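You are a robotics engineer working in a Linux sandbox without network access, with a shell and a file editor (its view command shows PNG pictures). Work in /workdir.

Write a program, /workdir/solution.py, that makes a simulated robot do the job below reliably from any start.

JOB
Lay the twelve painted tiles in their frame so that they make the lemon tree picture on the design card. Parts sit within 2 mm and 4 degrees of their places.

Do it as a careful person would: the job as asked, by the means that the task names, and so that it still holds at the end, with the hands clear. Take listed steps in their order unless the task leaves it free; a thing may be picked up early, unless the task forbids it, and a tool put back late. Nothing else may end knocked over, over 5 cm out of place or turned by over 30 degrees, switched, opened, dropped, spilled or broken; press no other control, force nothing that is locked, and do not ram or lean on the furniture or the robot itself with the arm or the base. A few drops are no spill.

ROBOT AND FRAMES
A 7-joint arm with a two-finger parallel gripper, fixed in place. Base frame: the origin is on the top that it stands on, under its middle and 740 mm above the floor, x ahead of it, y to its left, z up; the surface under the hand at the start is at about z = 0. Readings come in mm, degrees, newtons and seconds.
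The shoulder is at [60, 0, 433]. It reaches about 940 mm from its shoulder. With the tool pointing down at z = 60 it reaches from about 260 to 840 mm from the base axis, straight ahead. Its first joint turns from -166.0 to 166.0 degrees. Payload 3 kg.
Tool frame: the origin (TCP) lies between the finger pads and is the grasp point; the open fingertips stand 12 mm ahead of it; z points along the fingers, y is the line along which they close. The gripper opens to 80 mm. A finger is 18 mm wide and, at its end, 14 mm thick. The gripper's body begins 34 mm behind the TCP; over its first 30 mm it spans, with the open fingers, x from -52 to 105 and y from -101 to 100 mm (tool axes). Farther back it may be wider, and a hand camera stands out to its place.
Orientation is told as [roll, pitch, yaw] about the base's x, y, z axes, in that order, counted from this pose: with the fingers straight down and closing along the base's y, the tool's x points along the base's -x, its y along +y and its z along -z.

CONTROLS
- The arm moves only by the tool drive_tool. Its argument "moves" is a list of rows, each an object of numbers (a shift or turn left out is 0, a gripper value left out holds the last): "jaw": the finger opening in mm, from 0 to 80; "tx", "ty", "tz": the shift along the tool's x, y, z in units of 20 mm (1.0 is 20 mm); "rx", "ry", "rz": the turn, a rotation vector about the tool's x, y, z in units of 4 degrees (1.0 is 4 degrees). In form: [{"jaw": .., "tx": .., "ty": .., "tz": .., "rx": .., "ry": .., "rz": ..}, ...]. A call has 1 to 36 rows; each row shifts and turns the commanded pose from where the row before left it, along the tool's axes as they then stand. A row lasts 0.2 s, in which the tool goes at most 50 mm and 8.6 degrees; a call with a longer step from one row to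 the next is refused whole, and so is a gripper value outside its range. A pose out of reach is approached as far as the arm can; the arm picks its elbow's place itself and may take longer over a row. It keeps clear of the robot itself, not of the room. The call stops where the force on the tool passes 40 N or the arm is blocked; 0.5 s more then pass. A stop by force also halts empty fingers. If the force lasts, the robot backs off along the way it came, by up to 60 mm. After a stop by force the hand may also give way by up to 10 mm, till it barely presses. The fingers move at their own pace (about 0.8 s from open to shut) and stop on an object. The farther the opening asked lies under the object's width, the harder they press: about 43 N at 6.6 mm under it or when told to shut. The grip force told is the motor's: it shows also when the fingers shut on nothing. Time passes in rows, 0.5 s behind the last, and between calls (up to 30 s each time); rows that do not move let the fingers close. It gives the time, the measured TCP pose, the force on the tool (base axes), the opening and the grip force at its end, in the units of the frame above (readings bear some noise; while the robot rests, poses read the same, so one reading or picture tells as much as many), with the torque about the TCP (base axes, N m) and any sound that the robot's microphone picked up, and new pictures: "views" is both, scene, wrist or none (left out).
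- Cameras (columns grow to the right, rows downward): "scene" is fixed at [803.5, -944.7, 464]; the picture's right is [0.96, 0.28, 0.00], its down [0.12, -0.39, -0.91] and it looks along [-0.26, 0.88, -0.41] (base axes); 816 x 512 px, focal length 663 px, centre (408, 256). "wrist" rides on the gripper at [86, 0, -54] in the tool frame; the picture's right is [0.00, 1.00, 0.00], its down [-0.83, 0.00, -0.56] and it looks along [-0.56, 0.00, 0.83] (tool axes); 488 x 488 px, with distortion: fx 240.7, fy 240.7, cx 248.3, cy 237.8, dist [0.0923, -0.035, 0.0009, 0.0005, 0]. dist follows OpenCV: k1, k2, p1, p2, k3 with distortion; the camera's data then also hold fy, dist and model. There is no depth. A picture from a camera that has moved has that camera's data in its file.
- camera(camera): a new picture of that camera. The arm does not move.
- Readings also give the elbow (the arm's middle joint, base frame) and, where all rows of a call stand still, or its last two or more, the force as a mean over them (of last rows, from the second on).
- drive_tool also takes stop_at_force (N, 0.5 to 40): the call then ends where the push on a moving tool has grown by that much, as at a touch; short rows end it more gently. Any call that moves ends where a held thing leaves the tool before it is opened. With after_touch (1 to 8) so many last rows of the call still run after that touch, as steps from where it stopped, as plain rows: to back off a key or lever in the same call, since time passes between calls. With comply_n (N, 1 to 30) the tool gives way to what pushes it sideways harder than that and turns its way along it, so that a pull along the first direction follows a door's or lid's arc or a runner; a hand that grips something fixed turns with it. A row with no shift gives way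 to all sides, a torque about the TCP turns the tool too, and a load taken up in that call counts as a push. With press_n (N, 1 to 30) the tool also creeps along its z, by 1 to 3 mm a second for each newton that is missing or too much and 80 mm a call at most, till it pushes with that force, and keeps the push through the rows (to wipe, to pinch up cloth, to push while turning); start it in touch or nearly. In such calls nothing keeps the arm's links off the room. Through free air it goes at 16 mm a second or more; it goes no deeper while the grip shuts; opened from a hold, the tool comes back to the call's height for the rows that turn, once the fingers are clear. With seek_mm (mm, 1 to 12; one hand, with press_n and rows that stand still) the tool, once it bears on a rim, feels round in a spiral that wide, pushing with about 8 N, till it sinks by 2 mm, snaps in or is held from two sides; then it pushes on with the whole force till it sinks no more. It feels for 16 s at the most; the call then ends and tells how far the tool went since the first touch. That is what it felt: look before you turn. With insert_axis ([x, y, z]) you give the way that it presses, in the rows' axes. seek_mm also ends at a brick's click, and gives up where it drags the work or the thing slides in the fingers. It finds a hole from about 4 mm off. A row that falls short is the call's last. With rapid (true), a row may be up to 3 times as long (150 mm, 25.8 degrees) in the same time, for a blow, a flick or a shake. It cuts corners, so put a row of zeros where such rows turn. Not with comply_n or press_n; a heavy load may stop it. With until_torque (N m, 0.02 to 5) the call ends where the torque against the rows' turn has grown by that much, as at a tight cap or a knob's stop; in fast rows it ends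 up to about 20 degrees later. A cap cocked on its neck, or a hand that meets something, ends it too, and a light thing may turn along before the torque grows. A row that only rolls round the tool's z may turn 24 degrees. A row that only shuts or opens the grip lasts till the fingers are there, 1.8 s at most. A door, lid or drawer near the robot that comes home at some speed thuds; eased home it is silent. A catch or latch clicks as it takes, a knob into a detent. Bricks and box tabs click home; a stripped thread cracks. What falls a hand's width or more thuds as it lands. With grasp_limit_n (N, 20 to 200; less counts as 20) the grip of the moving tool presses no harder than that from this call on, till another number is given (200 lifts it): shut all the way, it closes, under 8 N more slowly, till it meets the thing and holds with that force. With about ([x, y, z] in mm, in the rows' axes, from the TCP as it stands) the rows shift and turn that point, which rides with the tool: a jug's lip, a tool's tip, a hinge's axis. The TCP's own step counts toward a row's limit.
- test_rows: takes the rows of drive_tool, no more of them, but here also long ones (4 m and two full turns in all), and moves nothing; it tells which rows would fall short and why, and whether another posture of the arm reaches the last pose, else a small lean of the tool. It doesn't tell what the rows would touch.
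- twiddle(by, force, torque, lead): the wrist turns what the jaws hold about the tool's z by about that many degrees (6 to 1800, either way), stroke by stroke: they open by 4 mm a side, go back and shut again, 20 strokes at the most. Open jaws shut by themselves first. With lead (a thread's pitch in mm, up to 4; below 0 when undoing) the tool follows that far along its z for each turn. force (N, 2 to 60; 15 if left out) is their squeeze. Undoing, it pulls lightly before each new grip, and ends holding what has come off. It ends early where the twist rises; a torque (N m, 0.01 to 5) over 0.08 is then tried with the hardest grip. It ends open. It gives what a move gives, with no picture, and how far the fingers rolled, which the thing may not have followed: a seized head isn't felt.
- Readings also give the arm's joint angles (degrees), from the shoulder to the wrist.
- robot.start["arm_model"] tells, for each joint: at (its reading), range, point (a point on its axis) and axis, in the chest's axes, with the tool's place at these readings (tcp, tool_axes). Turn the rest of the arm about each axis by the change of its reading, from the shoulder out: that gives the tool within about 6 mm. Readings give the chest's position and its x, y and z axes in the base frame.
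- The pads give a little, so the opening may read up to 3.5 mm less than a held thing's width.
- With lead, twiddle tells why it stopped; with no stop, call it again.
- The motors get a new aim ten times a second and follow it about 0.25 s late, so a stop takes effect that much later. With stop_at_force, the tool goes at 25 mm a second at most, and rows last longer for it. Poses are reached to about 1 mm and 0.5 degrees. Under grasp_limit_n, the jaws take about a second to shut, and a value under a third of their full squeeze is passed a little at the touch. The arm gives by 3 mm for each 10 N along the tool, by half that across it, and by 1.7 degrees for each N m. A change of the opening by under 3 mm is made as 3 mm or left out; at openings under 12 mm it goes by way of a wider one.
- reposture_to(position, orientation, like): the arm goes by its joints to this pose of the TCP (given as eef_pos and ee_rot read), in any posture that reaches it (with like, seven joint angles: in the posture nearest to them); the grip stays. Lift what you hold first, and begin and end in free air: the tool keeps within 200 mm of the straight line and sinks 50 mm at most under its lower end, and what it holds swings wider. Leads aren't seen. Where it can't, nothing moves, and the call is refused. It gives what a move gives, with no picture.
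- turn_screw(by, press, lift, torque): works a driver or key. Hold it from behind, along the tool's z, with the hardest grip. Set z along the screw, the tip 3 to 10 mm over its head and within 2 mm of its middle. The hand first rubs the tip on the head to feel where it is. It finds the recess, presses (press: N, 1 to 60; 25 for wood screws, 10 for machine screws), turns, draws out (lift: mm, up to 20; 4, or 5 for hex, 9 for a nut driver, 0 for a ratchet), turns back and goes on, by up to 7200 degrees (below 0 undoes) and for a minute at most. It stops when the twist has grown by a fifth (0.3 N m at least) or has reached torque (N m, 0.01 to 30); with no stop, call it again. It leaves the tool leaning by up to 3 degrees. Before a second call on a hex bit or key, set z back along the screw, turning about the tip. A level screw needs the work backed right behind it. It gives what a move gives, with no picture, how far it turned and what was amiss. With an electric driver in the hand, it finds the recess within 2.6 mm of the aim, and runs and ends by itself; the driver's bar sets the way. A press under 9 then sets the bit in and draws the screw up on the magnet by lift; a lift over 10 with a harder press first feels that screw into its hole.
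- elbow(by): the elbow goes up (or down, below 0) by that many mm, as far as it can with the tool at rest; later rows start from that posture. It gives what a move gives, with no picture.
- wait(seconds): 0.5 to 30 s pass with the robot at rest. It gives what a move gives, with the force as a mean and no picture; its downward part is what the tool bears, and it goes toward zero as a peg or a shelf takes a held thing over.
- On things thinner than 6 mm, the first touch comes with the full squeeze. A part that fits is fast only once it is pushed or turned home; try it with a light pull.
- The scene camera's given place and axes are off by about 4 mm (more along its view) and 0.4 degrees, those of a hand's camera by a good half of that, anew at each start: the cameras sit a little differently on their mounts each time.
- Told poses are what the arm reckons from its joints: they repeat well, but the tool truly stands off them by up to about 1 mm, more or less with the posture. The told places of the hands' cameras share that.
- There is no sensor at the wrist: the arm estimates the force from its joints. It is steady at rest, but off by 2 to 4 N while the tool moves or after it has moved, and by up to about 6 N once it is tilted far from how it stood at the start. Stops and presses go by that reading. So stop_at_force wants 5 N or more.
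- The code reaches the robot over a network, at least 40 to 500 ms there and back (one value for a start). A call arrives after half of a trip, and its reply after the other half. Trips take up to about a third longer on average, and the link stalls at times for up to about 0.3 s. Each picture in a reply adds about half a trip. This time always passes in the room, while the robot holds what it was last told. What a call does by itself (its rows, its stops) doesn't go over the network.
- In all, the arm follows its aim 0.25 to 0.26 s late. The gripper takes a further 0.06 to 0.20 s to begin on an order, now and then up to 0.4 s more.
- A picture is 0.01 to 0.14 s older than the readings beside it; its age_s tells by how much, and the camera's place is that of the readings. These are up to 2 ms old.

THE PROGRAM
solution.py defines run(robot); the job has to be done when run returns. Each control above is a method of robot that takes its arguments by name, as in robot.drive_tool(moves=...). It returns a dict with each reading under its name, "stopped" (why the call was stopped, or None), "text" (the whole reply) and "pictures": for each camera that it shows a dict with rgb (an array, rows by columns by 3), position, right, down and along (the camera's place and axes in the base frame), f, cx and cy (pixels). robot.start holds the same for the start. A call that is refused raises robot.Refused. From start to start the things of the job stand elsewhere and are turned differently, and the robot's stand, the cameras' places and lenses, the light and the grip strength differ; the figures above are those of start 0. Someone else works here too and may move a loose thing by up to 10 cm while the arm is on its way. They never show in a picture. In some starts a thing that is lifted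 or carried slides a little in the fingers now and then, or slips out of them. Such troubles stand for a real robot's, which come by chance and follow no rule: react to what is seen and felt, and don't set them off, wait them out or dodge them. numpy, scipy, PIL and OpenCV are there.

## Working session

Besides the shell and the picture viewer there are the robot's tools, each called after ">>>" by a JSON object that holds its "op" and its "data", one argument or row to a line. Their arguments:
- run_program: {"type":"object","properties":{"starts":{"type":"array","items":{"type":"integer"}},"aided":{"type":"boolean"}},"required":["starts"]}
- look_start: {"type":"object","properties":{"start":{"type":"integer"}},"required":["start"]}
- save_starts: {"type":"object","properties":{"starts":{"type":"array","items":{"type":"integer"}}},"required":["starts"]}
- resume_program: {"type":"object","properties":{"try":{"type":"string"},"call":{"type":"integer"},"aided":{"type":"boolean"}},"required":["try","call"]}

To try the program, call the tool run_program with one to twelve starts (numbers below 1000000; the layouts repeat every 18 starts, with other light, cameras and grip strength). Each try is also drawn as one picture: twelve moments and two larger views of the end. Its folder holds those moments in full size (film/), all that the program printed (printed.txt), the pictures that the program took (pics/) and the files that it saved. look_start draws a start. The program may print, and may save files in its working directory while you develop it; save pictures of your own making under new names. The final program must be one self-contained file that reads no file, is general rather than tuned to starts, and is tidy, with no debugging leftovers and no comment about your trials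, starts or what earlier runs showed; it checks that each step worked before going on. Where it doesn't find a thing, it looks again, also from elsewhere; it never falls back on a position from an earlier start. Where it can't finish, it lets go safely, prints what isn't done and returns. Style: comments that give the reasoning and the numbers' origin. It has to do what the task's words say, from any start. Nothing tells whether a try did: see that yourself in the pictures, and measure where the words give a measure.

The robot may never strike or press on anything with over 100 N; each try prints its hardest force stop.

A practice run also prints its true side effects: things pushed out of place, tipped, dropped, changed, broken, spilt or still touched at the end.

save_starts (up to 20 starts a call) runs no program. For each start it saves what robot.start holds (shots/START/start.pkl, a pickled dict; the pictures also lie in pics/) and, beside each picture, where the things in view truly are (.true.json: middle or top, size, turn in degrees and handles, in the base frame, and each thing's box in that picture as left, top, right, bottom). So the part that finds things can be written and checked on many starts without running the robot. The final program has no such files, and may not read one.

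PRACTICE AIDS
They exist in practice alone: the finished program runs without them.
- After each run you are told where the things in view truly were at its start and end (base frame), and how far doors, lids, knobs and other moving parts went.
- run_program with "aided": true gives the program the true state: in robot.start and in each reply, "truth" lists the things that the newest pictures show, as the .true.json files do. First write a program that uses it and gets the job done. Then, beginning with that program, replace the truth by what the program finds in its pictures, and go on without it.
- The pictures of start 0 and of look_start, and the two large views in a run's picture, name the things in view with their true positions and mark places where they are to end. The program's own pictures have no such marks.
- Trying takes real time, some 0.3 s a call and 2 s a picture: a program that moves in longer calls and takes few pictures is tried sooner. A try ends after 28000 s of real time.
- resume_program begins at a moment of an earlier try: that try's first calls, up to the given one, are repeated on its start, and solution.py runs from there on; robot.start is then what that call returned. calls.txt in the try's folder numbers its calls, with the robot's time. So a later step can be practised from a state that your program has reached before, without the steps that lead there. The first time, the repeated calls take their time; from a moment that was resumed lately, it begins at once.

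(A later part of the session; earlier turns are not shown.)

```bash
cd /workdir && ls && cat build.sh && wc -l src/* && cat src/a_head.py src/c_arm.py
```

```text
build.sh
dev
pics
runs
shots
solution.py
src
start0
#!/bin/sh
cd /workdir
cat src/a_head.py src/b_vision.py src/c_arm.py src/d_plan.py src/e_job.py > dev/lib.py
if [ "$1" = dbg ]; then cat dev/lib.py src/z_debug.py > solution.py; else cp dev/lib.py solution.py; fi
python3 -m pyflakes dev/lib.py 2>/dev/null; python3 -c "import ast;ast.parse(open('/workdir/solution.py').read())"
  159 src/a_head.py
  438 src/b_vision.py
  288 src/c_arm.py
  159 src/d_plan.py
  456 src/e_job.py
   38 src/z_debug.py
 1538 total
"""Lay twelve painted tiles in their frame as the design card shows them.

The picture is read off the card with the hand camera and cut into twelve cells. The cells
tell which tile is which and which way up it lies. A tile is taken by the top few millimetres
of its sides, so that it is already in its pocket when the fingertips come level with its
neighbours. One picture over the pocket measures both the held tile and the frame, so the
camera's and the arm's errors cancel. Each tile is looked at again once it is let go.

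Lengths are in mm, angles in degrees. A pose is [x, y, z, roll, pitch, yaw] in the base frame.
The hand's own axes have z up when the fingers point down; its camera is then on the -x side.
"""
import collections
import copy
import itertools

import cv2
import numpy as np
from scipy.spatial.transform import Rotation

# Tiles, measured in hand camera pictures. Their pose is that of the middle of the painted face.
TILE = 54.0
TILE_THICK = 12.7           # they differ a little, from 12.0 to 13.4

# The frame. Its pose is that of the middle of the lattice's top. The widths come from
# hand camera pictures, the heights from touching floor, ribs and rim with a fingertip.
COLUMNS, ROWS = 4, 3
PITCH = 58.0
POCKET = 55.5               # so a tile has 0.75 mm of play to each side
LINING = (238.0, 180.0)     # the grey lattice, out to the wooden rim
FRAME = (266.0, 208.0)
FLOOR_Z, RIB_Z, RIM_Z = 12.0, 18.0, 20.0
SEATED_Z = FLOOR_Z + TILE_THICK
CELLS = range(COLUMNS * ROWS)   # numbered row by row from the picture's top left

# The card, measured in hand camera pictures. Its pose is that of the middle of its picture.
CARD_LEAN = 60.0
CARD_MIDDLE_Z = 126.5
CARD_CELL = 82.8
CARD_BORDER = 9.4           # width of the picture's blue border
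CARD_WIDTH, CARD_DEPTH, CARD_HEIGHT = 360.0, 193.0, 265.0

# The hand, from the robot's description.
TIP = 12.0                  # fingertips under the TCP
CAMERA = np.array([-86.0, 0.0, 54.0])
CAMERA_LEAN = 34.0          # with the hand pitched by this the camera looks straight down
TOOL_AXES = np.diag([-1.0, 1.0, -1.0])      # the tool's axes in the hand's
SHOULDER = np.array([60.0, 0.0, 433.0])
UP = np.array([0.0, 0.0, 1.0])


# ---------------------------------------------------------------------------------------------
# Poses and fitting
# ---------------------------------------------------------------------------------------------

def level(x, y, z, yaw):
    return np.array([x, y, z, 0.0, 0.0, yaw])


def axes(pose):
    """The axes of one pose or of many, as matrix columns."""
    return Rotation.from_euler("xyz", np.asarray(pose, float)[..., 3:], degrees=True).as_matrix()


def to_base(pose, points):
    return np.asarray(points, float) @ axes(pose).T + pose[:3]


def to_local(pose, points):
    return (np.asarray(points, float) - pose[:3]) @ axes(pose)


def wrap(angle, period=360.0):
    return (angle + period / 2) % period - period / 2


def pose_of(position, matrix, yaw_near=0.0):
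    roll, pitch, yaw = Rotation.from_matrix(matrix).as_euler("xyz", degrees=True)
    return np.array([*position, roll, pitch, yaw_near + wrap(yaw - yaw_near)])


def compose(outer, inner):
    """The base pose of something whose pose is given in the axes of outer."""
    return pose_of(to_base(outer, inner[:3]), axes(outer) @ axes(inner), outer[5] + inner[5])


def relative(outer, pose):
    """A base pose told in the axes of outer."""
    return pose_of(to_local(outer, pose[:3]), axes(outer).T @ axes(pose), pose[5] - outer[5])


def inverse(pose):
    return relative(pose, np.zeros(6))


def shifted(pose, by):
    return pose + np.r_[by, 0.0, 0.0, 0.0]


def raised(pose, by):
    return shifted(pose, UP * by)


def heading(yaw):
    return np.array([np.cos(np.radians(yaw)), np.sin(np.radians(yaw)), 0.0])


def bearing(point):
    """The direction in which the arm reaches for a point."""
    point = np.asarray(point)
    return np.degrees(np.arctan2(point[..., 1], point[..., 0] - SHOULDER[0]))


def apart(a, b):
    return float(np.hypot(a[0] - b[0], a[1] - b[1]))


def slope(pose):
    return float(np.degrees(np.arccos(np.clip(axes(pose)[2, 2], -1.0, 1.0))))


def corners(low, high):
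    return np.array(list(itertools.product(*zip(low, high))), float)


def grid(width, height, step):
    """Points of a centred rectangle in the xy plane, laid out like the pixels of a picture."""
    nx, ny = round(width / step), round(height / step)
    x, y = np.meshgrid((np.arange(nx) - (nx - 1) / 2) * step, ((ny - 1) / 2 - np.arange(ny)) * step)
    return np.stack([x, y, np.zeros_like(x)], -1)


def cell_middle(cell, pitch=PITCH):
    row, column = divmod(cell, COLUMNS)
    return np.array([column - (COLUMNS - 1) / 2, (ROWS - 1) / 2 - row, 0.0]) * pitch


def fit(residuals, start, spread, expected=None, rounds=6, step=0.2):
    """Gauss-Newton fit of residuals that are scaled to about 1, with outliers weighed down.

    Each parameter is drawn to its expected value as if that were known within its spread;
    a spread of 0 holds it where it is.
    """
    x = np.array(start, float)
    expected = x.copy() if expected is None else np.asarray(expected, float)
    spread = np.asarray(spread, float)
    free = np.flatnonzero(spread)
    pull = 1.0 / spread[free] ** 2
    for _ in range(rounds):
        error = residuals(x)
        slopes = np.stack([residuals(x + step * np.eye(len(x))[i]) - error for i in free], 1) / step
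        weighed = slopes / (1.0 + (error[:, None] / 2.0) ** 2)
        change = np.linalg.solve(weighed.T @ slopes + np.diag(pull),
                                 -weighed.T @ error - pull * (x - expected)[free])
        x[free] += change
        if np.abs(change).max() < 0.02:
            break
    return x


# ---------------------------------------------------------------------------------------------
# Reach and room
# ---------------------------------------------------------------------------------------------

# From the arm's model: shoulder to elbow, elbow to wrist, and the wrist's place relative to the
# TCP. The forearm's joint axis lies 12 degrees off the line from the elbow to the wrist.
UPPER_ARM, FOREARM, FOREARM_KINK = 326.6, 392.8, 12.1
WRIST_BACK, WRIST_ASIDE = 207.0, 88.0


def unit(vectors):
    return vectors / np.linalg.norm(vectors, axis=-1, keepdims=True)


def arm_shape(poses):
    """Wrist, elbow and slack of the arm in its plain elbow-up posture, for many hand poses.

    The slack is how far (mm or degrees) the tightest limit is away, below 0 out of reach.
    """
    frames = axes(poses)
    back = frames[:, :, 2]
    span = poses[:, :3] - SHOULDER
    outward = unit(span - (span * back).sum(1, keepdims=True) * back)
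    wrist = poses[:, :3] + WRIST_BACK * back - WRIST_ASIDE * outward
    stretch = np.linalg.norm(wrist - SHOULDER, axis=1)
    line = unit(wrist - SHOULDER)
    above = unit(UP - line[:, 2:] * line)
    part = np.clip((stretch ** 2 + UPPER_ARM ** 2 - FOREARM ** 2) / (2 * stretch), -UPPER_ARM, UPPER_ARM)
    elbow = SHOULDER + part[:, None] * line + np.sqrt(UPPER_ARM ** 2 - part ** 2)[:, None] * above
    forearm = wrist - elbow
    joint6 = np.degrees(np.arctan2((forearm * outward).sum(1), -(forearm * back).sum(1))) - FOREARM_KINK
    joint7 = np.degrees(np.arctan2((outward * frames[:, :, 1]).sum(1), (outward * frames[:, :, 0]).sum(1)))
    nominal = bearing(poses) - poses[:, 5]      # yaw counts whole turns, as joint 7 does
    joint7 = nominal + wrap(joint7 - nominal)
    # The joints' ranges, less a reserve: the arm bends its elbow sideways as it sees fit.
    slack = np.min([708.0 - stretch, stretch - 222.0, joint6 + 26.0, joint7 + 198.0, 108.0 - joint7,
                    155.0 - np.abs(bearing(poses))], 0)
    return wrist, elbow, slack


def unwound(poses):
    """The same poses, with that number of whole turns in their yaw which joint 7 can follow."""
    poses = np.array(poses, float)
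    middle = bearing(poses) + 45.0
    poses[..., 5] = middle + wrap(poses[..., 5] - middle)
    return poses


def shell(low, high, spacing):
    """Points all over the surface of a box."""
    lines = [np.linspace(a, b, int(np.ceil((b - a) / spacing)) + 1) for a, b in zip(low, high)]
    points = np.array(list(itertools.product(*lines)))
    return points[np.any(np.isclose(points, low) | np.isclose(points, high), 1)]


# The hand behind the fingers, from the robot's description and from side views of it.
HAND = np.concatenate([
    shell((-24, -101, 34), (24, 101, 62), 24),          # body, which widens towards the wrist
    shell((-32, -104, 62), (32, 104, 100), 32),
    shell((-38, -110, 100), (38, 110, 142), 42),        # grip buttons and cable
    shell((30, -18, 40), (52, 18, 82), 22),             # box on the side away from the camera
    shell((-116, -15, 62), (-78, 15, 90), 30),          # camera
    shell((-105, -15, 47), (-84, 15, 62), 30),
    shell((-78, -6, 74), (-32, 6, 100), 26),            # its bracket
])
TILE_POINTS = shell((-TILE / 2, -TILE / 2, -TILE_THICK), (TILE / 2, TILE / 2, 0.0), 13.5)


def hand_points(jaw, held=None):
    """Points all over the hand, and over the tile that it holds at the pose held."""
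    half = jaw / 2
    finger = np.r_[shell((-9, half, -TIP), (9, half + 14, 10), 11), shell((-11, half, 22), (11, half + 27, 34), 27)]
    return np.concatenate([HAND, finger, finger * (1, -1, 1)] + ([] if held is None else [to_base(held, TILE_POINTS)]))


class Solid:
    """A convex obstacle: the points with normals . p <= limits in the axes of its pose."""

    def __init__(self, pose, low, high, cuts=()):
        normals = np.r_[np.eye(3), -np.eye(3), np.reshape([normal for normal, _ in cuts], (-1, 3))]
        self.normals = normals @ axes(pose).T
        self.limits = np.r_[high, np.negative(low), [limit for _, limit in cuts]] + self.normals @ pose[:3]
        self.corners = to_base(pose, corners(low, high))
        self.low, self.high = self.corners.min(0), self.corners.max(0)

    def distance(self, points):
        """Never more than the true distance of the points, and below 0 inside."""
        return (points @ self.normals.T - self.limits).max(-1)


def card_solid(card):
    # Seen from the side, card and prop make a wedge. The picture's middle lies 72 mm behind its
    # front edge. 8 mm all round allow for the error of the card's pose.
    facing = (0.0, -np.sin(np.radians(CARD_LEAN)), np.cos(np.radians(CARD_LEAN)))
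    return Solid(level(*card[:3], card[5]), (-CARD_WIDTH / 2 - 8, -80.0, -card[2] - 50),
                 (CARD_WIDTH / 2 + 8, CARD_DEPTH - 60.0, CARD_HEIGHT + 8 - card[2]), [(facing, 8.0)])


def tile_solid(tile):
    half = TILE / 2 + 2.0
    return Solid(tile, (-half, -half, -50.0), (half, half, 0.7))


def frame_solid(frame):
    x, y = np.divide(FRAME, 2) + 2.0
    return Solid(level(*frame[:2], 0.0, frame[5]), (-x, -y, -50.0), (x, y, RIM_Z))


# The robot's own stand, triangulated from the scene camera, with 4 mm added: a plate that juts
# out over the table, the drum under it, and the arm's foot on it.
ORIGIN = np.zeros(6)
PLATE = Solid(ORIGIN, (-204.0, -133.0, 66.0), (144.0, 224.0, 106.0))
STAND = [PLATE,
         Solid(ORIGIN, (-125, -125, -50), (125, 125, 70), [(heading(a), 125.0) for a in range(45, 360, 90)]),
         Solid(level(*SHOULDER, 0.0), (-150, -80, -340), (72, 80, 60),
               [(heading(a), 76.0) for a in (-60, -30, 30, 60)])]


def room(points, solids):
    """The least distance of a set of points, or of each of many sets, from the solids."""
    least = np.full(points.shape[:-2], 100.0)
    low, high = points.min(-2), points.max(-2)
    for solid in solids:
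        near = np.all((low < solid.high + 40.0) & (high > solid.low - 40.0), -1)
        least[near] = np.minimum(least[near], solid.distance(points[near]).min(-1))
    return least


def clearance(poses, points, solids):
    """For each hand pose, the least distance of the hand's points and the arm from the solids."""
    frames = axes(poses)
    hand = poses[:, None, :3] + points @ frames.transpose(0, 2, 1)
    least = np.minimum(room(hand, solids), hand[..., 2].min(1))     # the table is at z = 0
    # Balls along the last links and the forearm, whose shell bulges to one side near the wrist.
    wrist, elbow, _ = arm_shape(poses)
    balls = np.stack([poses[:, :3] + back * frames[:, :, 2] for back in (145.0, 190.0, 235.0)]
                     + [wrist + share * (elbow - wrist) for share in (0.0, 0.2, 0.4, 0.6, 0.8)], 1)
    for solid in solids:
        # The arm keeps its links clear of the stand by itself; elsewhere allow for its elbow swing.
        radii = [48, 52, 52, 52, 52, 52, 52, 52] if solid in STAND else [48, 55, 55, 85, 105, 105, 90, 90]
        least = np.minimum(least, (solid.distance(balls) - radii).min(1))
    return least


def possible(poses, points, solids, reserve=0.5):
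    """Which of the hand poses are within reach and clear of the solids, both with a reserve."""
    poses = unwound(poses)
    good = arm_shape(poses)[2] >= reserve
    if good.any():
        good[good] = clearance(poses[good], points, solids) >= reserve
    return good


def between(start, goal, stride, swing):
    """Poses from just after start to goal, at most stride mm and swing degrees apart."""
    turn = np.linalg.norm(goal[3:] - start[3:])
    count = max(1, int(np.ceil(max(np.linalg.norm(goal[:3] - start[:3]) / stride, turn / swing))))
    return start + np.linspace(0.0, 1.0, count + 1)[1:, None] * (goal - start)


def effort(start, goal):
    """A move's length, with a degree of turn counted as the 2 mm that it moves the hand's ends."""
    return float(np.hypot(np.linalg.norm(goal[:3] - start[:3]), 2.0 * np.linalg.norm(goal[3:] - start[3:])))


def find_route(start, goal, points, solids):
    """Waypoints from start to goal that keep within reach and off the solids, or None.

    A route is straight, or else it first draws away and last comes in without turning.
    """
    ends = np.array([start, goal])
    end_room, end_slack = clearance(ends, points, solids), arm_shape(ends)[2]
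    checked = {}

    def passable(a, b, wanted):
        key = (a.tobytes(), b.tobytes())
        if key not in checked:
            poses = between(a, b, 15.0, 6.0)
            # Near an end that is tight in itself, ask only that the way gets no tighter.
            away = np.array([[effort(pose, end) for end in ends] for pose in poses])
            slack = arm_shape(poses)[2] - np.minimum(0.0, (end_slack - 3.0 + 0.05 * away).min(1))
            checked[key] = slack.min() >= 0 and (clearance(poses, points, solids),
                                                 (end_room - 1.0 + 0.1 * away).min(1))
        return checked[key] and np.all(checked[key][0] >= np.minimum(wanted, checked[key][1]))

    def stops(pose):
        aside = [np.zeros(3)] + [far * heading(a) for far in (70.0, 170.0) for a in range(0, 360, 45)]
        heights = {max(pose[2], z) for z in (0.0, min(max(start[2], goal[2]), 150.0), CARD_HEIGHT + 75.0)}
        return [shifted(pose, step + UP * (z - pose[2])) for z in sorted(heights) for step in aside]

    def cost(route):
        # Height counts double: what slips from the fingers should not fall far.
        return sum(effort(a, b) + abs(a[2] - b[2]) for a, b in zip([start] + route, route))

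    routes = sorted(([a, b, goal] for a in stops(start) for b in stops(goal)), key=lambda r: round(cost(r)))
    for wanted in (14.0, 3.0):
        for a, b, _ in [[start, goal, goal]] + routes:
            if passable(start, a, wanted) and passable(b, goal, wanted) and passable(a, b, wanted):
                return [b for a, b in zip([start, a, b], [a, b, goal]) if effort(a, b) > 0] or [goal]
    return None


# ---------------------------------------------------------------------------------------------
# The robot
# ---------------------------------------------------------------------------------------------

class Arm:
    """Moves by absolute poses, on a robot that takes only steps from its commanded pose."""

    def __init__(self, robot):
        self.robot = robot
        self.mount = np.zeros(6)
        self.hand_from_camera = []
        self.pose = np.zeros(6)
        self.take(robot.start)
        self.pose[5] += 360.0 * np.round((bearing(self.pose) - self.joints[6] - self.pose[5]) / 360.0)
        self.aim = self.pose.copy()

    def take(self, reply):
        roll, pitch, yaw = reply["ee_rot"]
        self.pose = np.array([*reply["eef_pos"], roll, pitch, self.pose[5] + wrap(yaw - self.pose[5])])
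        self.joints = reply["joint angles"]
        self.jaw = reply["gripper_width"]

    def rows(self, poses):
        rows = []
        for a, b in zip([self.aim, *poses], poses):
            tool = axes(a) @ TOOL_AXES
            shift = tool.T @ (b[:3] - a[:3]) / 20.0
            turn = Rotation.from_matrix(tool.T @ axes(b) @ TOOL_AXES).as_rotvec(degrees=True) / 4.0
            rows.append(dict(zip(("tx", "ty", "tz", "rx", "ry", "rz"), map(float, (*shift, *turn)))))
        return rows

    def drive(self, poses, jaw=None, **options):
        """Go through the poses, one row each. Tells whether the hand got to the last one."""
        for first in range(0, len(poses), 36):
            part = poses[first:first + 36]
            rows = self.rows(part)
            if jaw is not None:
                rows[0]["jaw"] = float(jaw)
            reply = self.robot.drive_tool(moves=rows, **options)
            self.pose = part[-1]    # so that the yaw is read with the right number of whole turns
            self.take(reply)
            error = self.pose - part[-1]
            if reply["stopped"] or np.abs(error).max() > 4.0:
                self.aim = self.pose.copy()
                return False
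            # The hand lands about 0.3 mm from the commanded pose, at random, so a reading tells
            # only part of where that is. After a long move, the reading is the better guess.
            self.aim = part[-1] + error * (0.35 if effort(self.aim, part[-1]) < 60.0 else 0.7)
        return True

    def move(self, waypoints, stride=40.0, jaw=None, **options):
        """Go along straight pieces, each with a gentle start and end."""
        poses = []
        for a, b in zip([self.aim, *waypoints], waypoints):
            piece = between(a, b, stride, 8.0 * min(1.0, stride / 30.0 + 0.2))
            if len(piece) > 2:
                first, last = piece[0] - a, piece[-1] - piece[-2]
                piece = np.r_[[a + 0.35 * first], piece[:-1], [b - 0.35 * last], [b]]
            poses.extend(piece)
        return self.drive(poses, jaw, **options)

    def feel(self, goal, force=6.0):
        """Go slowly to goal and stop at a touch. Tells whether there was one."""
        return not self.drive(between(self.aim, goal, 2.5, 2.0), stop_at_force=force)

    def set_jaw(self, opening):
        self.take(self.robot.drive_tool(moves=[{"jaw": float(opening)}]))

    def can_follow(self, waypoints):
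        """Whether the robot itself finds the way within its reach and clear of its own body."""
        poses = np.concatenate([between(a, b, 400.0, 25.0) for a, b in zip([self.aim, *waypoints], waypoints)])
        return len(poses) > 36 or "fall short" not in self.robot.test_rows(moves=self.rows(poses))["text"]

    def look(self):
        picture = self.robot.camera(camera="wrist")["pictures"]["wrist"]
        # The camera's told place is steadier than the hand's last reading. So the hand's pose is
        # reckoned from it, by the mean of how the two have stood to each other.
        camera = np.stack([picture["right"], picture["down"], picture["along"]], 1)
        self.hand_from_camera.append(camera.T @ np.c_[axes(self.pose), self.pose[:3] - picture["position"]])
        hand = camera @ np.mean(self.hand_from_camera, 0)
        return View(picture, self.mount, pose_of(picture["position"] + hand[:, 3], hand[:, :3], self.pose[5]))

    def look_over(self):
        return View(self.robot.camera(camera="scene")["pictures"]["scene"])
```

```bash
cd /workdir && cat src/d_plan.py src/z_debug.py
```

```text
# ---------------------------------------------------------------------------------------------
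# Planning
# ---------------------------------------------------------------------------------------------

OPEN_JAW = 64.0     # 5 mm of room to each side of a tile
HOVER = 45.0        # a held tile's height over the table: 20 mm over the tiles in the frame
SAFE_Z = 29.0       # nothing flat is as high as this; under it the hand feels its way


def viewpoints(target, distance, direction):
    """Hand poses that show the target from about that distance and direction, with their flaws."""
    # The middle of what the fingers leave of the picture is 12 degrees off the camera's axis.
    sight = Rotation.from_euler("y", 12.0 - CAMERA_LEAN, degrees=True).apply(-UP)
    across = unit(np.cross(direction, (0.6, 0.8, 0.0)))
    poses, flaws = [], []
    for off, about in [(0, 0), *itertools.product((12, 24, 36), range(0, 360, 45))]:
        pivot = Rotation.from_rotvec(about * direction, degrees=True).apply(across)
        line = Rotation.from_rotvec(off * pivot, degrees=True).apply(direction)
        for yaw, farther in itertools.product(range(0, 360, 30), (1.0, 1.25)):
            turn = Rotation.from_euler("z", yaw, degrees=True)
            half_way = unit(turn.apply(sight) + line)
            turn = Rotation.from_quat([*np.cross(half_way, line), half_way @ line]) * turn
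            pose = pose_of(target - farther * distance * line - turn.apply(CAMERA), turn.as_matrix())
            if slope(pose) < 42.0:
                poses.append(pose)
                flaws.append(12.0 * off + 600.0 * (farther - 1.0) + 4.0 * slope(pose) + 6.0 * abs(pose[3]))
    return unwound(poses), np.array(flaws)


class Table:
    """What is known of the things on the table, and what the hand can do among them."""

    def __init__(self):
        self.card = None
        self.faces = None
        self.frame = None
        self.loose = {}     # the pose of each tile that has been seen and is not in its place
        self.laid = set()
        self.ground = []    # points at which something stood, so that there is table

    def seat(self, cell):
        return seat_pose(self.frame, cell)

    def laid_faces(self):
        return {cell: self.faces[cell] for cell in self.laid}

    def note_tile(self, cell, tile):
        """A tile that is not down in its pocket stands 6 mm higher or leans by 6 degrees or more."""
        off = None if self.frame is None else relative(self.seat(cell), tile)
        if off is not None and np.abs(off[:3]).max() < 3.2 and slope(off) < 3.2 and abs(wrap(off[5])) < 3.0:
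            self.loose.pop(cell, None)
            self.laid.add(cell)
        else:
            self.loose[cell] = tile
            self.laid.discard(cell)

    def tall_solids(self):
        if self.card is None:   # it may be anywhere
            return STAND + [Solid(ORIGIN, (-2000, -2000, -50), (2000, 2000, CARD_HEIGHT + 8))]
        return STAND + [card_solid(self.card)]

    def solids(self, but=None, frame=True):
        flat = [tile_solid(tile) for cell, tile in self.loose.items() if cell != but]
        if frame and self.frame is not None:
            flat += [frame_solid(self.frame)] + [tile_solid(self.seat(cell)) for cell in self.laid]
        return self.tall_solids() + flat

    def on_frame(self, tile):
        flat = level(*tile[:2], TILE_THICK, tile[5])
        return self.frame is not None and room(to_base(flat, TILE_POINTS), [frame_solid(self.frame)]) < -1.0

    def grips(self, cell, awkward=False):
        """Poses of the hand, in the tile's axes, with which the tile can be let into its pocket.

        The joints are too narrow for a finger. So the tips end 9 mm over the tile's underside,
        which is 2 mm down in the pocket when they meet a neighbour, or 7 mm where there is none.
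        An awkwardly lying tile may also be taken off its middle, or by its top 2 mm.
        """
        for quarter in range(4):
            beside = any(abs(np.linalg.norm(gap) - PITCH) < 1.0 and abs(gap @ heading(90 * quarter)) < 1.0
                         for gap in (cell_middle(other) - cell_middle(cell) for other in self.laid))
            depths = [9.0] if beside else [7.0]
            for height, along in itertools.product(depths + [10.2] * awkward, (0, 15, -15) if awkward else (0,)):
                yield level(*along * heading(90 * quarter)[:2], TIP + height - TILE_THICK, 90.0 * quarter)

    def can_grip(self, cell, tile, grip, reserve=0.5):
        poses = [compose(tile, raised(grip, up)) for up in (0.0, HOVER / 2, HOVER)]
        return possible(poses, hand_points(OPEN_JAW), self.solids(cell), reserve).all()

    def hover(self, cell, grip):
        """The hand's pose for measuring just before it lays a tile, or None if it cannot lay it.

        The hand stands off to the side, so that its camera sees the pocket past the tile.
        """
        place = compose(self.seat(cell), raised(grip, 4.0))
        points, solids = hand_points(OPEN_JAW, inverse(grip)), self.solids(cell, frame=False)
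        for aside in (50.0, 25.0):
            hover = compose(place, level(aside, 0.0, HOVER - FLOOR_Z - 4.0, 0.0))
            if possible([place, raised(place, 20.0), hover], points, solids).all():
                return unwound(hover)
        return None

    def ways_to_lay(self, cell, tile, awkward=False, reserve=0.5):
        return [grip for grip in self.grips(cell, awkward)
                if self.can_grip(cell, tile, grip, reserve) and self.hover(cell, grip) is not None]

    def free_spots(self, cell, near):
        """Poses round near, the nearest first, at which a tile would lie free on the table."""
        ground = cv2.convexHull(np.array(self.ground, np.float32))
        solids = self.solids(cell)
        for far, angle in [(0, 0), *itertools.product((25, 50, 80, 115, 155, 200, 250, 310), range(0, 360, 15))]:
            spot = shifted(level(*near[:2], TILE_THICK, near[5]), far * heading(angle))
            if cv2.pointPolygonTest(ground, tuple(spot[:2]), False) > 0 \
                    and room(to_base(spot, TILE_POINTS), solids) > 8.0:
                yield spot

    def touches(self, cell, tile, shift):
        """Poses in which the shut fingers bear on a tile's face and can draw it along by shift.

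        They bear 13 mm ahead of its middle, so that it trails and does not turn. Leaning the
        hand gains reach, both outwards and towards the stand.
        """
        contact = to_base(tile, 13.0 * unit(shift) @ axes(tile) * (1, 1, 0))
        points, solids = hand_points(0.0), self.solids(cell)
        for pitch in (0, 15, -15, 25, -25, 35, -35, 45):
            poses = np.array([[0, 0, 0, 0, pitch, bearing(contact) + turn] for turn in range(-90, 181, 30)], float)
            poses[:, :3] = contact - axes(poses) @ (9.0 * np.sign(pitch), 0.0, -TIP)    # the lowest edge
            for stop in (0 * UP, shift, shift / 3, shift * 2 / 3, HOVER * UP, shift + HOVER * UP):
                if len(poses):
                    poses = poses[possible(shifted(poses, stop), points, solids)]
            # Joint 7 must not have to pass its end on the way.
            yield from (pose for pose in unwound(poses) if arm_shape(shifted(pose, shift)[None])[2][0] > 0)

    def slides(self, cell, tile, stages=1):
        """Ways to draw a tile over the table to where it can be taken: (hand pose, shift).

        With two stages, these are the first halves of ways round a corner.
        """
        solids = self.solids(cell)
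        wanted = min(3.0, room(to_base(tile, TILE_POINTS), solids) - 0.3)
        spots = [spot for spot in self.free_spots(cell, tile) if apart(tile, spot) > 1.0]
        for spot in spots if stages == 1 else spots[::-3]:
            way = np.array([to_base(pose, TILE_POINTS) for pose in between(tile, spot, 8.0, 90.0)])
            if room(way, solids).min() < wanted:
                continue
            if self.ways_to_lay(cell, spot, reserve=6.0) if stages == 1 else next(self.slides(cell, spot), None):
                shift = (spot[:3] - tile[:3]) * (1, 1, 0)
                yield from ((touch, shift) for touch in self.touches(cell, tile, shift))

    def stopovers(self, cell):
        """Ways to set a tile down where it can be taken with another grip: (grip, spot)."""
        grips = [grip for grip in self.grips(cell, True) if self.can_grip(cell, self.loose[cell], grip)]
        for spot in self.free_spots(cell, self.loose[cell]) if grips else ():
            for turn in range(0, 360, 45):
                spot = level(*spot[:3], self.loose[cell][5] + turn)
                if self.ways_to_lay(cell, spot, reserve=6.0):
                    yield from ((grip, spot) for grip in grips if self.can_grip(cell, spot, grip, 3.0))




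import pickle, time as _time, traceback
np.set_printoptions(precision=1, suppress=True, linewidth=200)
_state = dict(t=0.0, n=0)
_take = Arm.take
def _take2(self, reply):
    _take(self, reply); _state["t"] = reply["time"]; _state["reply"] = reply
    if reply.get("stopped") and "as much as was asked" not in reply["stopped"]: print("    STOP", reply["stopped"], self.pose, reply["ft_force"])
Arm.take = _take2
_look = Arm.look
def _look2(self):
    v = _look(self); _state["n"] += 1
    pickle.dump(dict(pic=v.lens, hand=v.hand, mount=self.mount, jaw=self.jaw, table=_state["job"].table.__dict__, held=_state["job"].held), open(f"v{_state['n']:03d}.pkl", "wb"))
    print(f"    [{_state['t']:.0f}s] look {_state['n']} at", self.pose, "q", np.round(self.joints).astype(int))
    return v
Arm.look = _look2
_cf = Arm.can_follow
def _cf2(self, w):
    r = _cf(self, w)
    if not r: print("    REFUSED", np.array(w))
    return r
Arm.can_follow = _cf2
def _wrap(cls, name, show=lambda s: ""):
    f = getattr(cls, name)
    def g(self, *a, **k):
        r = f(self, *a, **k); print(f"  [{_state['t']:.0f}s] {name}", [x for x in a if isinstance(x, int)], r, show(self)); return r
    setattr(cls, name, g)
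_wrap(Job, "read_card", lambda s: s.table.card)
_wrap(Job, "calibrate", lambda s: (np.round(s.arm.mount, 2).tolist(), s.table.frame))
_wrap(Job, "note_tiles", lambda s: s.missing())
_wrap(Job, "find_frame", lambda s: s.table.frame)
_wrap(Job, "inspect", lambda s: s.table.laid)
_wrap(Job, "take", lambda s: (s.arm.jaw, s.table.loose.get(s.held[0]) if s.held else None))
_init = Job.__init__
def _init2(self, robot):
    _state["job"] = self; _init(self, robot)
Job.__init__ = _init2
```

```bash
cd /workdir && cat src/e_job.py
```

```text
# ---------------------------------------------------------------------------------------------
# The job
# ---------------------------------------------------------------------------------------------

class Trouble(Exception):
    """A step did not go as planned, so what is known of the table may be out of date."""


class Job:
    def __init__(self, robot):
        self.arm = Arm(robot)
        self.table = Table()
        self.scene = View(robot.start["pictures"]["scene"])
        self.card_in_scene = None
        self.calibrated = False
        self.held = None        # (cell, the tile's pose in the hand's axes)
        self.attempts = collections.Counter()

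    # Moving and looking

    def go(self, goal, jaw=None, then=()):
        """Bring the hand to goal round the obstacles, if it can then go on through the poses then.

        If it cannot, nothing moves and the answer is False.
        """
        goal = unwound(goal)
        points = hand_points(max(self.arm.jaw, jaw or 0.0), self.held and self.held[1])
        route = find_route(self.arm.aim, goal, points, self.table.solids(self.held and self.held[0]))
        if route is None or not self.arm.can_follow(route + [unwound(pose) for pose in then]):
            return False
        if not self.arm.move(route, 30.0 if self.held else 45.0, jaw):
            raise Trouble("a move was stopped")
        return True

    def seen_past(self, view):
        """The view without what the fingers, the stand's plate and the card hide."""
        hulls = [PLATE.corners] + ([] if view.hand is None else finger_hulls(view.hand, self.arm.jaw))
        return view.without(hulls + ([] if self.table.card is None else [card_hull(self.table.card)]))

    def look_at(self, target, distance, direction=-UP, yaw=None):
        """A picture of the target from the best place within reach, or None if there is none."""
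        poses, flaws = viewpoints(target[:3], distance, direction)
        good = possible(poses, hand_points(80.0), self.table.solids(), 15.0)
        costs = flaws + [0.3 * effort(self.arm.aim, pose) if yaw is None else 4.0 * abs(pose[5] - yaw)
                         for pose in poses]
        for pose in poses[good][np.argsort(costs[good])]:
            sight_line = np.linspace(to_base(pose, CAMERA), target[:3], 12)[:-2]
            if room(sight_line, STAND if self.table.card is None else self.table.tall_solids()) > 5.0 \
                    and self.go(pose, 80.0):
                return self.arm.look()
        return None

    # Finding the things

    def read_card(self):
        """Find the card and read the twelve faces off it from close by."""
        table = self.table
        table.card = self.card_in_scene = find_card(self.scene)
        if table.card is None:
            self.search_card()
        for distance, down in ((275.0, 1.0), (330.0, 1.4), (400.0, 0.7)):
            view = self.look_at(table.card, distance, unit(heading(table.card[5] + 90.0) - down * UP))
            view = view and view.without(finger_hulls(view.hand, self.arm.jaw))
            card = view and find_card(view)
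            if card is not None:
                card, share = fit_card(view, card, (30, 30, 30, 3, 3, 10))
                faces, seen = read_design(view, card)
                table.card = card_pose(*card[:2], card[5])
                if share > 0.6 and seen > 0.98:
                    table.faces = faces
                    return
        self.scene = self.arm.look_over()
        raise Trouble("the card could not be read")

    def search_card(self):
        """Look round from above the card's height, with both cameras."""
        if self.arm.pose[2] < CARD_HEIGHT + 75.0:
            self.arm.move([raised(self.arm.aim, CARD_HEIGHT + 75.0 - self.arm.pose[2])], 10.0, stop_at_force=8.0)
        for turn, yaw in itertools.product((0, 50, -50, 100, -100), (0, 90, 180, -90)):
            if self.go(level(*(SHOULDER + 420.0 * heading(turn))[:2], CARD_HEIGHT + 110.0, turn + yaw), 80.0):
                self.scene = self.arm.look_over()
                self.card_in_scene = find_card(self.scene)
                self.table.card = find_card(self.arm.look()) if self.card_in_scene is None else self.card_in_scene
                if self.table.card is not None:
                    return
        raise Trouble("no card was found")

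    def watch_card(self):
        """The card is the one tall thing in the arm's way, so follow it if someone has moved it."""
        self.scene = self.arm.look_over()
        before = self.card_in_scene
        if before is not None and fit_card(self.scene, before, (1, 1, 1, 0, 0, 0.3))[1] > 0.4:
            return
        now = find_card(self.scene)
        if now is not None and (before is None or apart(now, before) > 20.0):
            if before is not None:
                self.table.card = self.table.card + (now - before) * (1, 1, 0, 0, 0, 1)
            self.card_in_scene = now

    def find_frame(self, view):
        """Measure the frame where it was, or else wherever the picture shows it."""
        table = self.table
        frame = None if table.frame is None else measure_frame(view, table.frame, table.laid_faces())
        if frame is None:
            guess, score = spot_frame(view, view.middle_on_table(), 900.0, table.laid)
            if score > 0.2:
                frame = measure_frame(view, self.upright(guess), table.laid_faces())
        if frame is not None:
            table.frame = frame
        return frame is not None

    def upright(self, frame):
        """The frame has no top or bottom. The picture is laid with its top on the card's side."""
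        before = self.table.card if self.table.frame is None else self.table.frame
        return level(*frame[:3], before[5] + wrap(frame[5] - before[5], 180.0))

    def calibrate(self):
        """Find the error of the hand camera's told place, from the frame seen in three turns."""
        table = self.table
        views, frames = [], []
        for yaw in sorted(bearing(table.frame) + np.array([-50.0, 45.0, 140.0]), key=lambda y: abs(y - self.arm.pose[5])):
            view = self.look_at(table.frame, 210.0, yaw=yaw)
            view = view and self.seen_past(view)
            if view is None or not self.find_frame(view):
                raise Trouble("the frame was not where it had been")
            views.append(view)
            frames.append(table.frame)
        edges = [lattice_edges(view, frame, CELLS, 1.2) for view, frame in zip(views, frames)]

        def misses(x):
            for view in views:
                view.remount(x[6:])
            return np.concatenate([edge.misses(x[:6]) for edge in edges]) / 0.3

        # The mount is said to be off by about 2 mm and 0.25 degrees.
        x = fit(misses, np.r_[level(*table.frame[:2], RIB_Z, table.frame[5]), np.zeros(6)],
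                (10, 10, 0, 0, 0, 5, 5, 5, 5, 1, 1, 1), rounds=15, step=0.05)
        if np.percentile(np.abs(misses(x)), 80) > 3.0:
            raise Trouble("the views of the frame disagree")
        table.frame, self.arm.mount, self.calibrated = x[:6], x[6:], True

    def note_tiles(self, view):
        """Check the known tiles that a picture from high up shows, and look for the others."""
        table = self.table
        for cell, tile in [(cell, table.seat(cell)) for cell in table.laid] + list(table.loose.items()):
            if in_sight(view, tile) and view.coarseness(tile) < 2.4:
                now = measure_tile(view, table.faces[cell], [tile], FLAT)
                if now is None or apart(now, tile) > 4.0:
                    table.laid.discard(cell)
                    table.loose.pop(cell, None)
        missing = self.missing()
        spots = spot_tiles(view, table.faces, missing, view.middle_on_table(), 900.0) if missing else {}
        for cell, guesses in spots.items():
            tile = measure_tile(view, table.faces[cell], guesses, FLAT)
            if tile is not None:
                table.loose[cell] = tile
                table.ground += list(tile_hull(tile)[:, :2])
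        return [cell for cell in spots if cell in table.loose]

    def missing(self):
        return [cell for cell in CELLS if cell not in self.table.laid and cell not in self.table.loose]

    def inspect(self, cell):
        """Look closely at a tile that may not be lying flat on the table."""
        table = self.table
        rough = table.loose[cell]
        view = self.look_at(raised(rough, 10.0), 140.0)
        if view is not None:
            view = self.seen_past(view)
            height = SEATED_Z + 3.0 if table.on_frame(rough) else TILE_THICK
            guesses = spot_tiles(view, table.faces, [cell], rough, 200.0, height)[cell]
            tile = measure_tile(view, table.faces[cell], guesses, ANYHOW)
            if tile is not None:
                table.note_tile(cell, tile)

    def take_stock(self, target):
        """Look the table over from high up, first at target, till frame and tiles are found."""
        table = self.table
        places = grid(1800.0, 1800.0, 30.0) + SHOULDER * (1, 1, 0)
        reach = np.linalg.norm(places[..., :2] - SHOULDER[:2], axis=-1)
        unseen = (reach > 100.0) & (reach < 900.0)
        frame_seen, hints, found = False, None, []
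        for _ in range(14):
            view = self.look_at(level(*target[:2], 0.0, 0.0), 380.0)
            unseen &= np.linalg.norm(places - (*target[:2], 0.0), axis=-1) > 70.0
            if view is not None:
                view = self.seen_past(view)
                frame_seen = self.find_frame(view) or frame_seen
                found += self.note_tiles(view)
                # Only a place with a whole tile's room of picture round it counts as seen.
                clear = cv2.erode(view.sample(places)[1].astype(np.uint8), np.ones((3, 3), np.uint8)) > 0
                unseen &= ~(clear & (np.linalg.norm(places - view.origin, axis=-1) < 520.0))
            if frame_seen and not self.missing():
                break
            # Next comes the unseen place that is nearest to the frame or that the scene camera hints at.
            hints = self.scene_hints() if hints is None else hints
            middle = target if table.frame is None else table.frame
            promise = np.exp(-np.sum((places - middle[:3]) ** 2, -1) / 300.0 ** 2)
            for cell in self.missing() + ["frame"] * (not frame_seen):
                for rank, hint in enumerate(hints.get(cell, ())):
                    promise += 30.0 / 3 ** rank * np.exp(-np.sum((places - hint[:3]) ** 2, -1) / 40.0 ** 2)
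            promise = blur(promise * unseen, 4.0) * unseen
            if promise.max() < 0.01:
                break
            target = places[np.unravel_index(promise.argmax(), promise.shape)]
        if not frame_seen:
            raise Trouble("the frame was not found")
        table.ground += list(frame_solid(table.frame).corners[:, :2]) + [table.card[:2]]
        for cell in set(found) & set(table.loose):
            others = [tile_solid(tile) for other, tile in table.loose.items() if other != cell]
            if table.on_frame(table.loose[cell]) or room(to_base(table.loose[cell], TILE_POINTS), others) < -4.0:
                self.inspect(cell)

    def scene_hints(self):
        """Where the scene camera seems to show the frame and the missing tiles."""
        self.scene = self.arm.look_over()
        view = self.seen_past(self.scene)
        frame = spot_frame(view, SHOULDER + (300.0, 0.0, 0.0), 1800.0, self.table.laid)[0]
        missing = self.missing()
        return {"frame": [frame], **(spot_tiles(view, self.table.faces, missing, frame, 1200.0) if missing else {})}

    # Handling the tiles

    def take(self, cell, grip):
        """From over a tile: look at it once more and grip it. False if the plan no longer fits."""
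        arm, table = self.arm, self.table
        expected = table.loose.pop(cell)
        flat = slope(expected) == 0.0 and expected[2] < TILE_THICK + 1.0
        tile = measure_tile(self.seen_past(arm.look()), table.faces[cell], [expected], FLAT if flat else ANYHOW)
        if tile is None:
            raise Trouble(f"tile {cell + 1} is not where it was")
        table.loose[cell] = tile
        if not table.can_grip(cell, tile, grip):
            return False
        goal = unwound(compose(tile, grip))
        above = compose(goal, level(0.0, 0.0, SAFE_Z - (grip[2] - TIP + TILE_THICK), 0.0))
        if not arm.move([above], 15.0) or arm.feel(goal) and arm.pose[2] > goal[2] + 1.0:
            raise Trouble(f"the fingers met something beside tile {cell + 1}")
        arm.set_jaw(0.0)
        if abs(arm.jaw - (TILE - 1.2)) > 2.0:   # the pads give by 1.2 mm
            raise Trouble(f"the grip on tile {cell + 1} failed")
        self.held = cell, inverse(grip)
        if not arm.move([level(*above[:2], goal[2] + HOVER, goal[5]) if flat else raised(goal, HOVER)], 15.0):
            raise Trouble(f"tile {cell + 1} did not come up")
        return True

    def let_go(self):
        """Open the fingers just enough, so that they push nothing aside, and draw up."""
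        self.arm.set_jaw(TILE + 6.0)
        self.held = None
        self.arm.move([raised(self.arm.aim, 25.0)], 12.0)

    def put_in(self, cell, grip):
        """Carry the held tile to its pocket, let it in, and see whether it lies there."""
        arm, table = self.arm, self.table
        for _ in range(5):
            hover = table.hover(cell, grip)
            if hover is None or not self.go(hover):
                raise Trouble(f"the pocket of tile {cell + 1} is out of reach")
            view = arm.look()
            tile = measure_tile(view, table.faces[cell], [compose(view.hand, self.held[1])], ANYHOW)
            if tile is None:
                raise Trouble(f"tile {cell + 1} is not in the fingers as it should be")
            held = relative(view.hand, tile)
            if slope(held) < 2.0:   # no more than the error of measuring it
                held[3:5] = 0.0
            self.held = cell, held
            before = table.frame
            if not self.find_frame(self.seen_past(view).without([tile_hull(tile)])):
                raise Trouble("the frame is not where it was")
            if apart(before, table.frame) > 10.0 or abs(before[5] - table.frame[5]) > 4.0:
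                continue
            seat = table.seat(cell)
            goal = unwound(compose(level(*seat[:3], seat[5]), inverse(held)))
            if not arm.move([raised(goal, SAFE_Z - FLOOR_Z)], 15.0):
                raise Trouble("a move was stopped")
            arm.feel(raised(goal, -2.0))
            print(f"  tile {cell + 1} held {np.round(held, 1)} stops {FLOOR_Z + arm.pose[2] - goal[2]:.1f} off {np.round(relative(goal, arm.pose), 1)} grip {grip[2]:.1f}")
            if FLOOR_Z + arm.pose[2] - goal[2] < RIB_Z - 0.8:
                break
            arm.move([raised(arm.aim, 20.0)], 10.0)
        else:
            raise Trouble(f"tile {cell + 1} does not go into its pocket")
        del table.loose[cell]
        self.let_go()
        arm.move([hover], 25.0)
        self.check_seat(cell)

    def check_seat(self, cell):
        table = self.table
        tile = measure_tile(self.seen_past(self.arm.look()), table.faces[cell], [table.seat(cell)], ANYHOW)
        if tile is None:
            raise Trouble(f"tile {cell + 1} is not in its pocket")
        print(f"  tile {cell + 1} lies {np.round(relative(table.seat(cell), tile), 1)}")
        table.note_tile(cell, tile)

    def put_down(self, spot):
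        """Set the held tile down at a free spot. False if the hand cannot get there."""
        cell, held = self.held
        goal = unwound(compose(spot, inverse(held)))
        if not self.go(raised(goal, HOVER), then=[goal]):
            return False
        self.arm.move([raised(goal, SAFE_Z + 5.0)], 15.0)
        self.arm.feel(raised(goal, -4.0))
        self.table.loose[cell] = spot
        self.let_go()
        return True

    def slide(self, cell, touch, shift):
        """From over a tile: press on it with the shut fingers and draw it along."""
        arm, table = self.arm, self.table
        tile = table.loose.pop(cell)
        arm.move([raised(touch, SAFE_Z - TILE_THICK)], 15.0)
        if not arm.feel(raised(touch, -6.0)) or abs(arm.pose[2] - touch[2]) > 3.5:
            raise Trouble(f"the fingers did not come down on tile {cell + 1}")
        pressed = raised(arm.pose, -2.0)    # the arm gives by 3 mm for 10 N, so this is about 7 N
        if not (arm.drive([pressed]) and arm.move([shifted(pressed, shift)], 10.0)):
            raise Trouble(f"tile {cell + 1} would not slide")
        arm.move([raised(arm.aim, HOVER)], 15.0)
        table.loose[cell] = shifted(tile, shift)

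    # Choosing what to do

    def lay_one(self, cells, awkward):
        """Lay that one of the tiles which is quickest and safest to lay. False if none can be."""
        table = self.table
        plans = []
        for cell in cells:
            for grip in table.ways_to_lay(cell, table.loose[cell], awkward):
                pick, tried = unwound(compose(table.loose[cell], grip)), self.attempts[cell, grip[5]]
                cost = effort(self.arm.aim, pick) + effort(pick, table.hover(cell, grip))
                # A deeper grip is worth a detour, and so is one that has not failed before.
                if tried < 3:
                    plans.append((cost + 80.0 * grip[2] + 20.0 * np.hypot(*grip[:2]) + 300.0 * tried, cell, grip))
        for _, cell, grip in sorted(plans, key=lambda plan: plan[0]):
            tile = table.loose[cell]
            if self.go(compose(tile, raised(grip, HOVER)), OPEN_JAW, then=[compose(tile, grip)]):
                self.attempts[cell, grip[5]] += 1
                if self.take(cell, grip):
                    self.put_in(cell, grip)
                return True
        return False

    def nudge_one(self, cells):
        """Draw a tile that has an edge on a rib into its pocket. False if there is none."""
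        table = self.table
        for cell in cells:
            tile, seat = table.loose[cell], table.seat(cell)
            if apart(tile, seat) > 20.0 or abs(wrap(tile[5] - seat[5])) > 10.0 or self.attempts[cell, "nudge"] > 2:
                continue
            # It leans into the pocket, so downhill is the way, and its face has moved that way already.
            lean = axes(tile)[:, 2] * (1, 1, 0)
            shift = (seat[:3] - tile[:3]) * (1, 1, 0) + TILE_THICK * lean + 1.5 * unit(lean + 1e-6)
            for touch in table.touches(cell, tile, shift):
                if self.go(raised(touch, HOVER), 0.0, then=[touch]):
                    self.attempts[cell, "nudge"] += 1
                    self.slide(cell, touch, shift)
                    self.inspect(cell)
                    return True
        return False

    def slide_one(self, stages):
        """Draw a tile that cannot be taken where it lies to a better place. False if none can be."""
        table = self.table
        for cell in sorted(table.loose, key=lambda cell: apart(table.loose[cell], table.frame)):
            if table.on_frame(table.loose[cell]) or self.attempts[cell, "slide"] > 4:
                continue
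            for touch, shift in itertools.islice(table.slides(cell, table.loose[cell], stages), 40):
                if self.go(raised(touch, HOVER), 0.0, then=[touch, shifted(touch, shift)]):
                    self.attempts[cell, "slide"] += 1
                    print(f"  slide tile {cell + 1} {np.round(touch)} by {np.round(shift)}")
                    self.slide(cell, touch, shift)
                    return True
        return False

    def regrip_one(self):
        """Set a tile down elsewhere if no grip serves both to take it and to lay it."""
        table = self.table
        for cell in [cell for cell in table.loose if self.attempts[cell, "regrip"] < 3]:
            for grip, spot in itertools.islice(table.stopovers(cell), 10):
                tile = table.loose[cell]
                if self.go(compose(tile, raised(grip, HOVER)), OPEN_JAW, then=[compose(tile, grip)]):
                    self.attempts[cell, "regrip"] += 1
                    if self.take(cell, grip) and not self.put_down(spot):
                        raise Trouble(f"tile {cell + 1} could not be set down")
                    return True
        return False

    def step(self):
        """Do the next thing that brings the picture on. False if there is nothing more to do."""
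        table = self.table
        # A tile that lies on the frame is in the way of the others.
        astray = [cell for cell, tile in table.loose.items() if table.on_frame(tile)]
        return (self.nudge_one(astray) or self.lay_one(astray, True) or self.lay_one(table.loose, False)
                or self.slide_one(1) or self.regrip_one() or self.slide_one(2) or self.lay_one(table.loose, True))

    def recover(self):
        """Leave the hand empty and clear of the table, whatever has happened."""
        arm, table = self.arm, self.table
        if self.held:
            cell = self.held[0]
            table.loose.pop(cell, None)
            arm.set_jaw(0.0)
            if arm.jaw < TILE - 8.0:
                self.held = None
        if arm.pose[2] < TIP + HOVER:
            arm.move([raised(arm.aim, TIP + HOVER + 5.0 - arm.pose[2])], 12.0)
        if self.held:
            grip = inverse(self.held[1])
            spots = table.free_spots(cell, compose(arm.pose, self.held[1]))
            try:
                any(table.can_grip(cell, spot, grip, 3.0) and self.put_down(spot) for spot in spots)
            except Trouble:
                pass
        if self.held:   # there is no better place than right under the hand
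            arm.feel(raised(arm.aim, TIP - arm.pose[2]))
            self.let_go()

    def prepare(self):
        table = self.table
        if table.faces is None:
            self.read_card()
        if table.frame is None:
            guess = spot_frame(self.seen_past(self.scene), SHOULDER + (300.0, 0.0, 0.0), 1800.0)[0]
            self.take_stock(guess)
        if not self.calibrated:
            self.calibrate()

    def work(self):
        """Lay tiles until a last look from above shows them all, or nothing more can be done."""
        table = self.table
        doubt = None    # where things may have changed since they were last seen
        for _ in range(25):
            try:
                if doubt is not None and table.frame is not None:
                    self.watch_card()
                    self.take_stock(doubt)
                self.prepare()
                while self.step():
                    self.watch_card()
                self.take_stock(table.frame)
                if len(table.laid) == len(CELLS) or not self.step():
                    return
                doubt = table.frame
            except Trouble as trouble:
                print(f"Looking again: {trouble}.")
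                doubt = self.arm.pose
                self.recover()


def run(robot):
    job = Job(robot)
    job.work()
    left = [cell + 1 for cell in CELLS if cell not in job.table.laid]
    print(f"Not done: tiles {left} (counted row by row) are not in their places." if left
          else "Done: all twelve tiles lie in the frame as on the card.")
```

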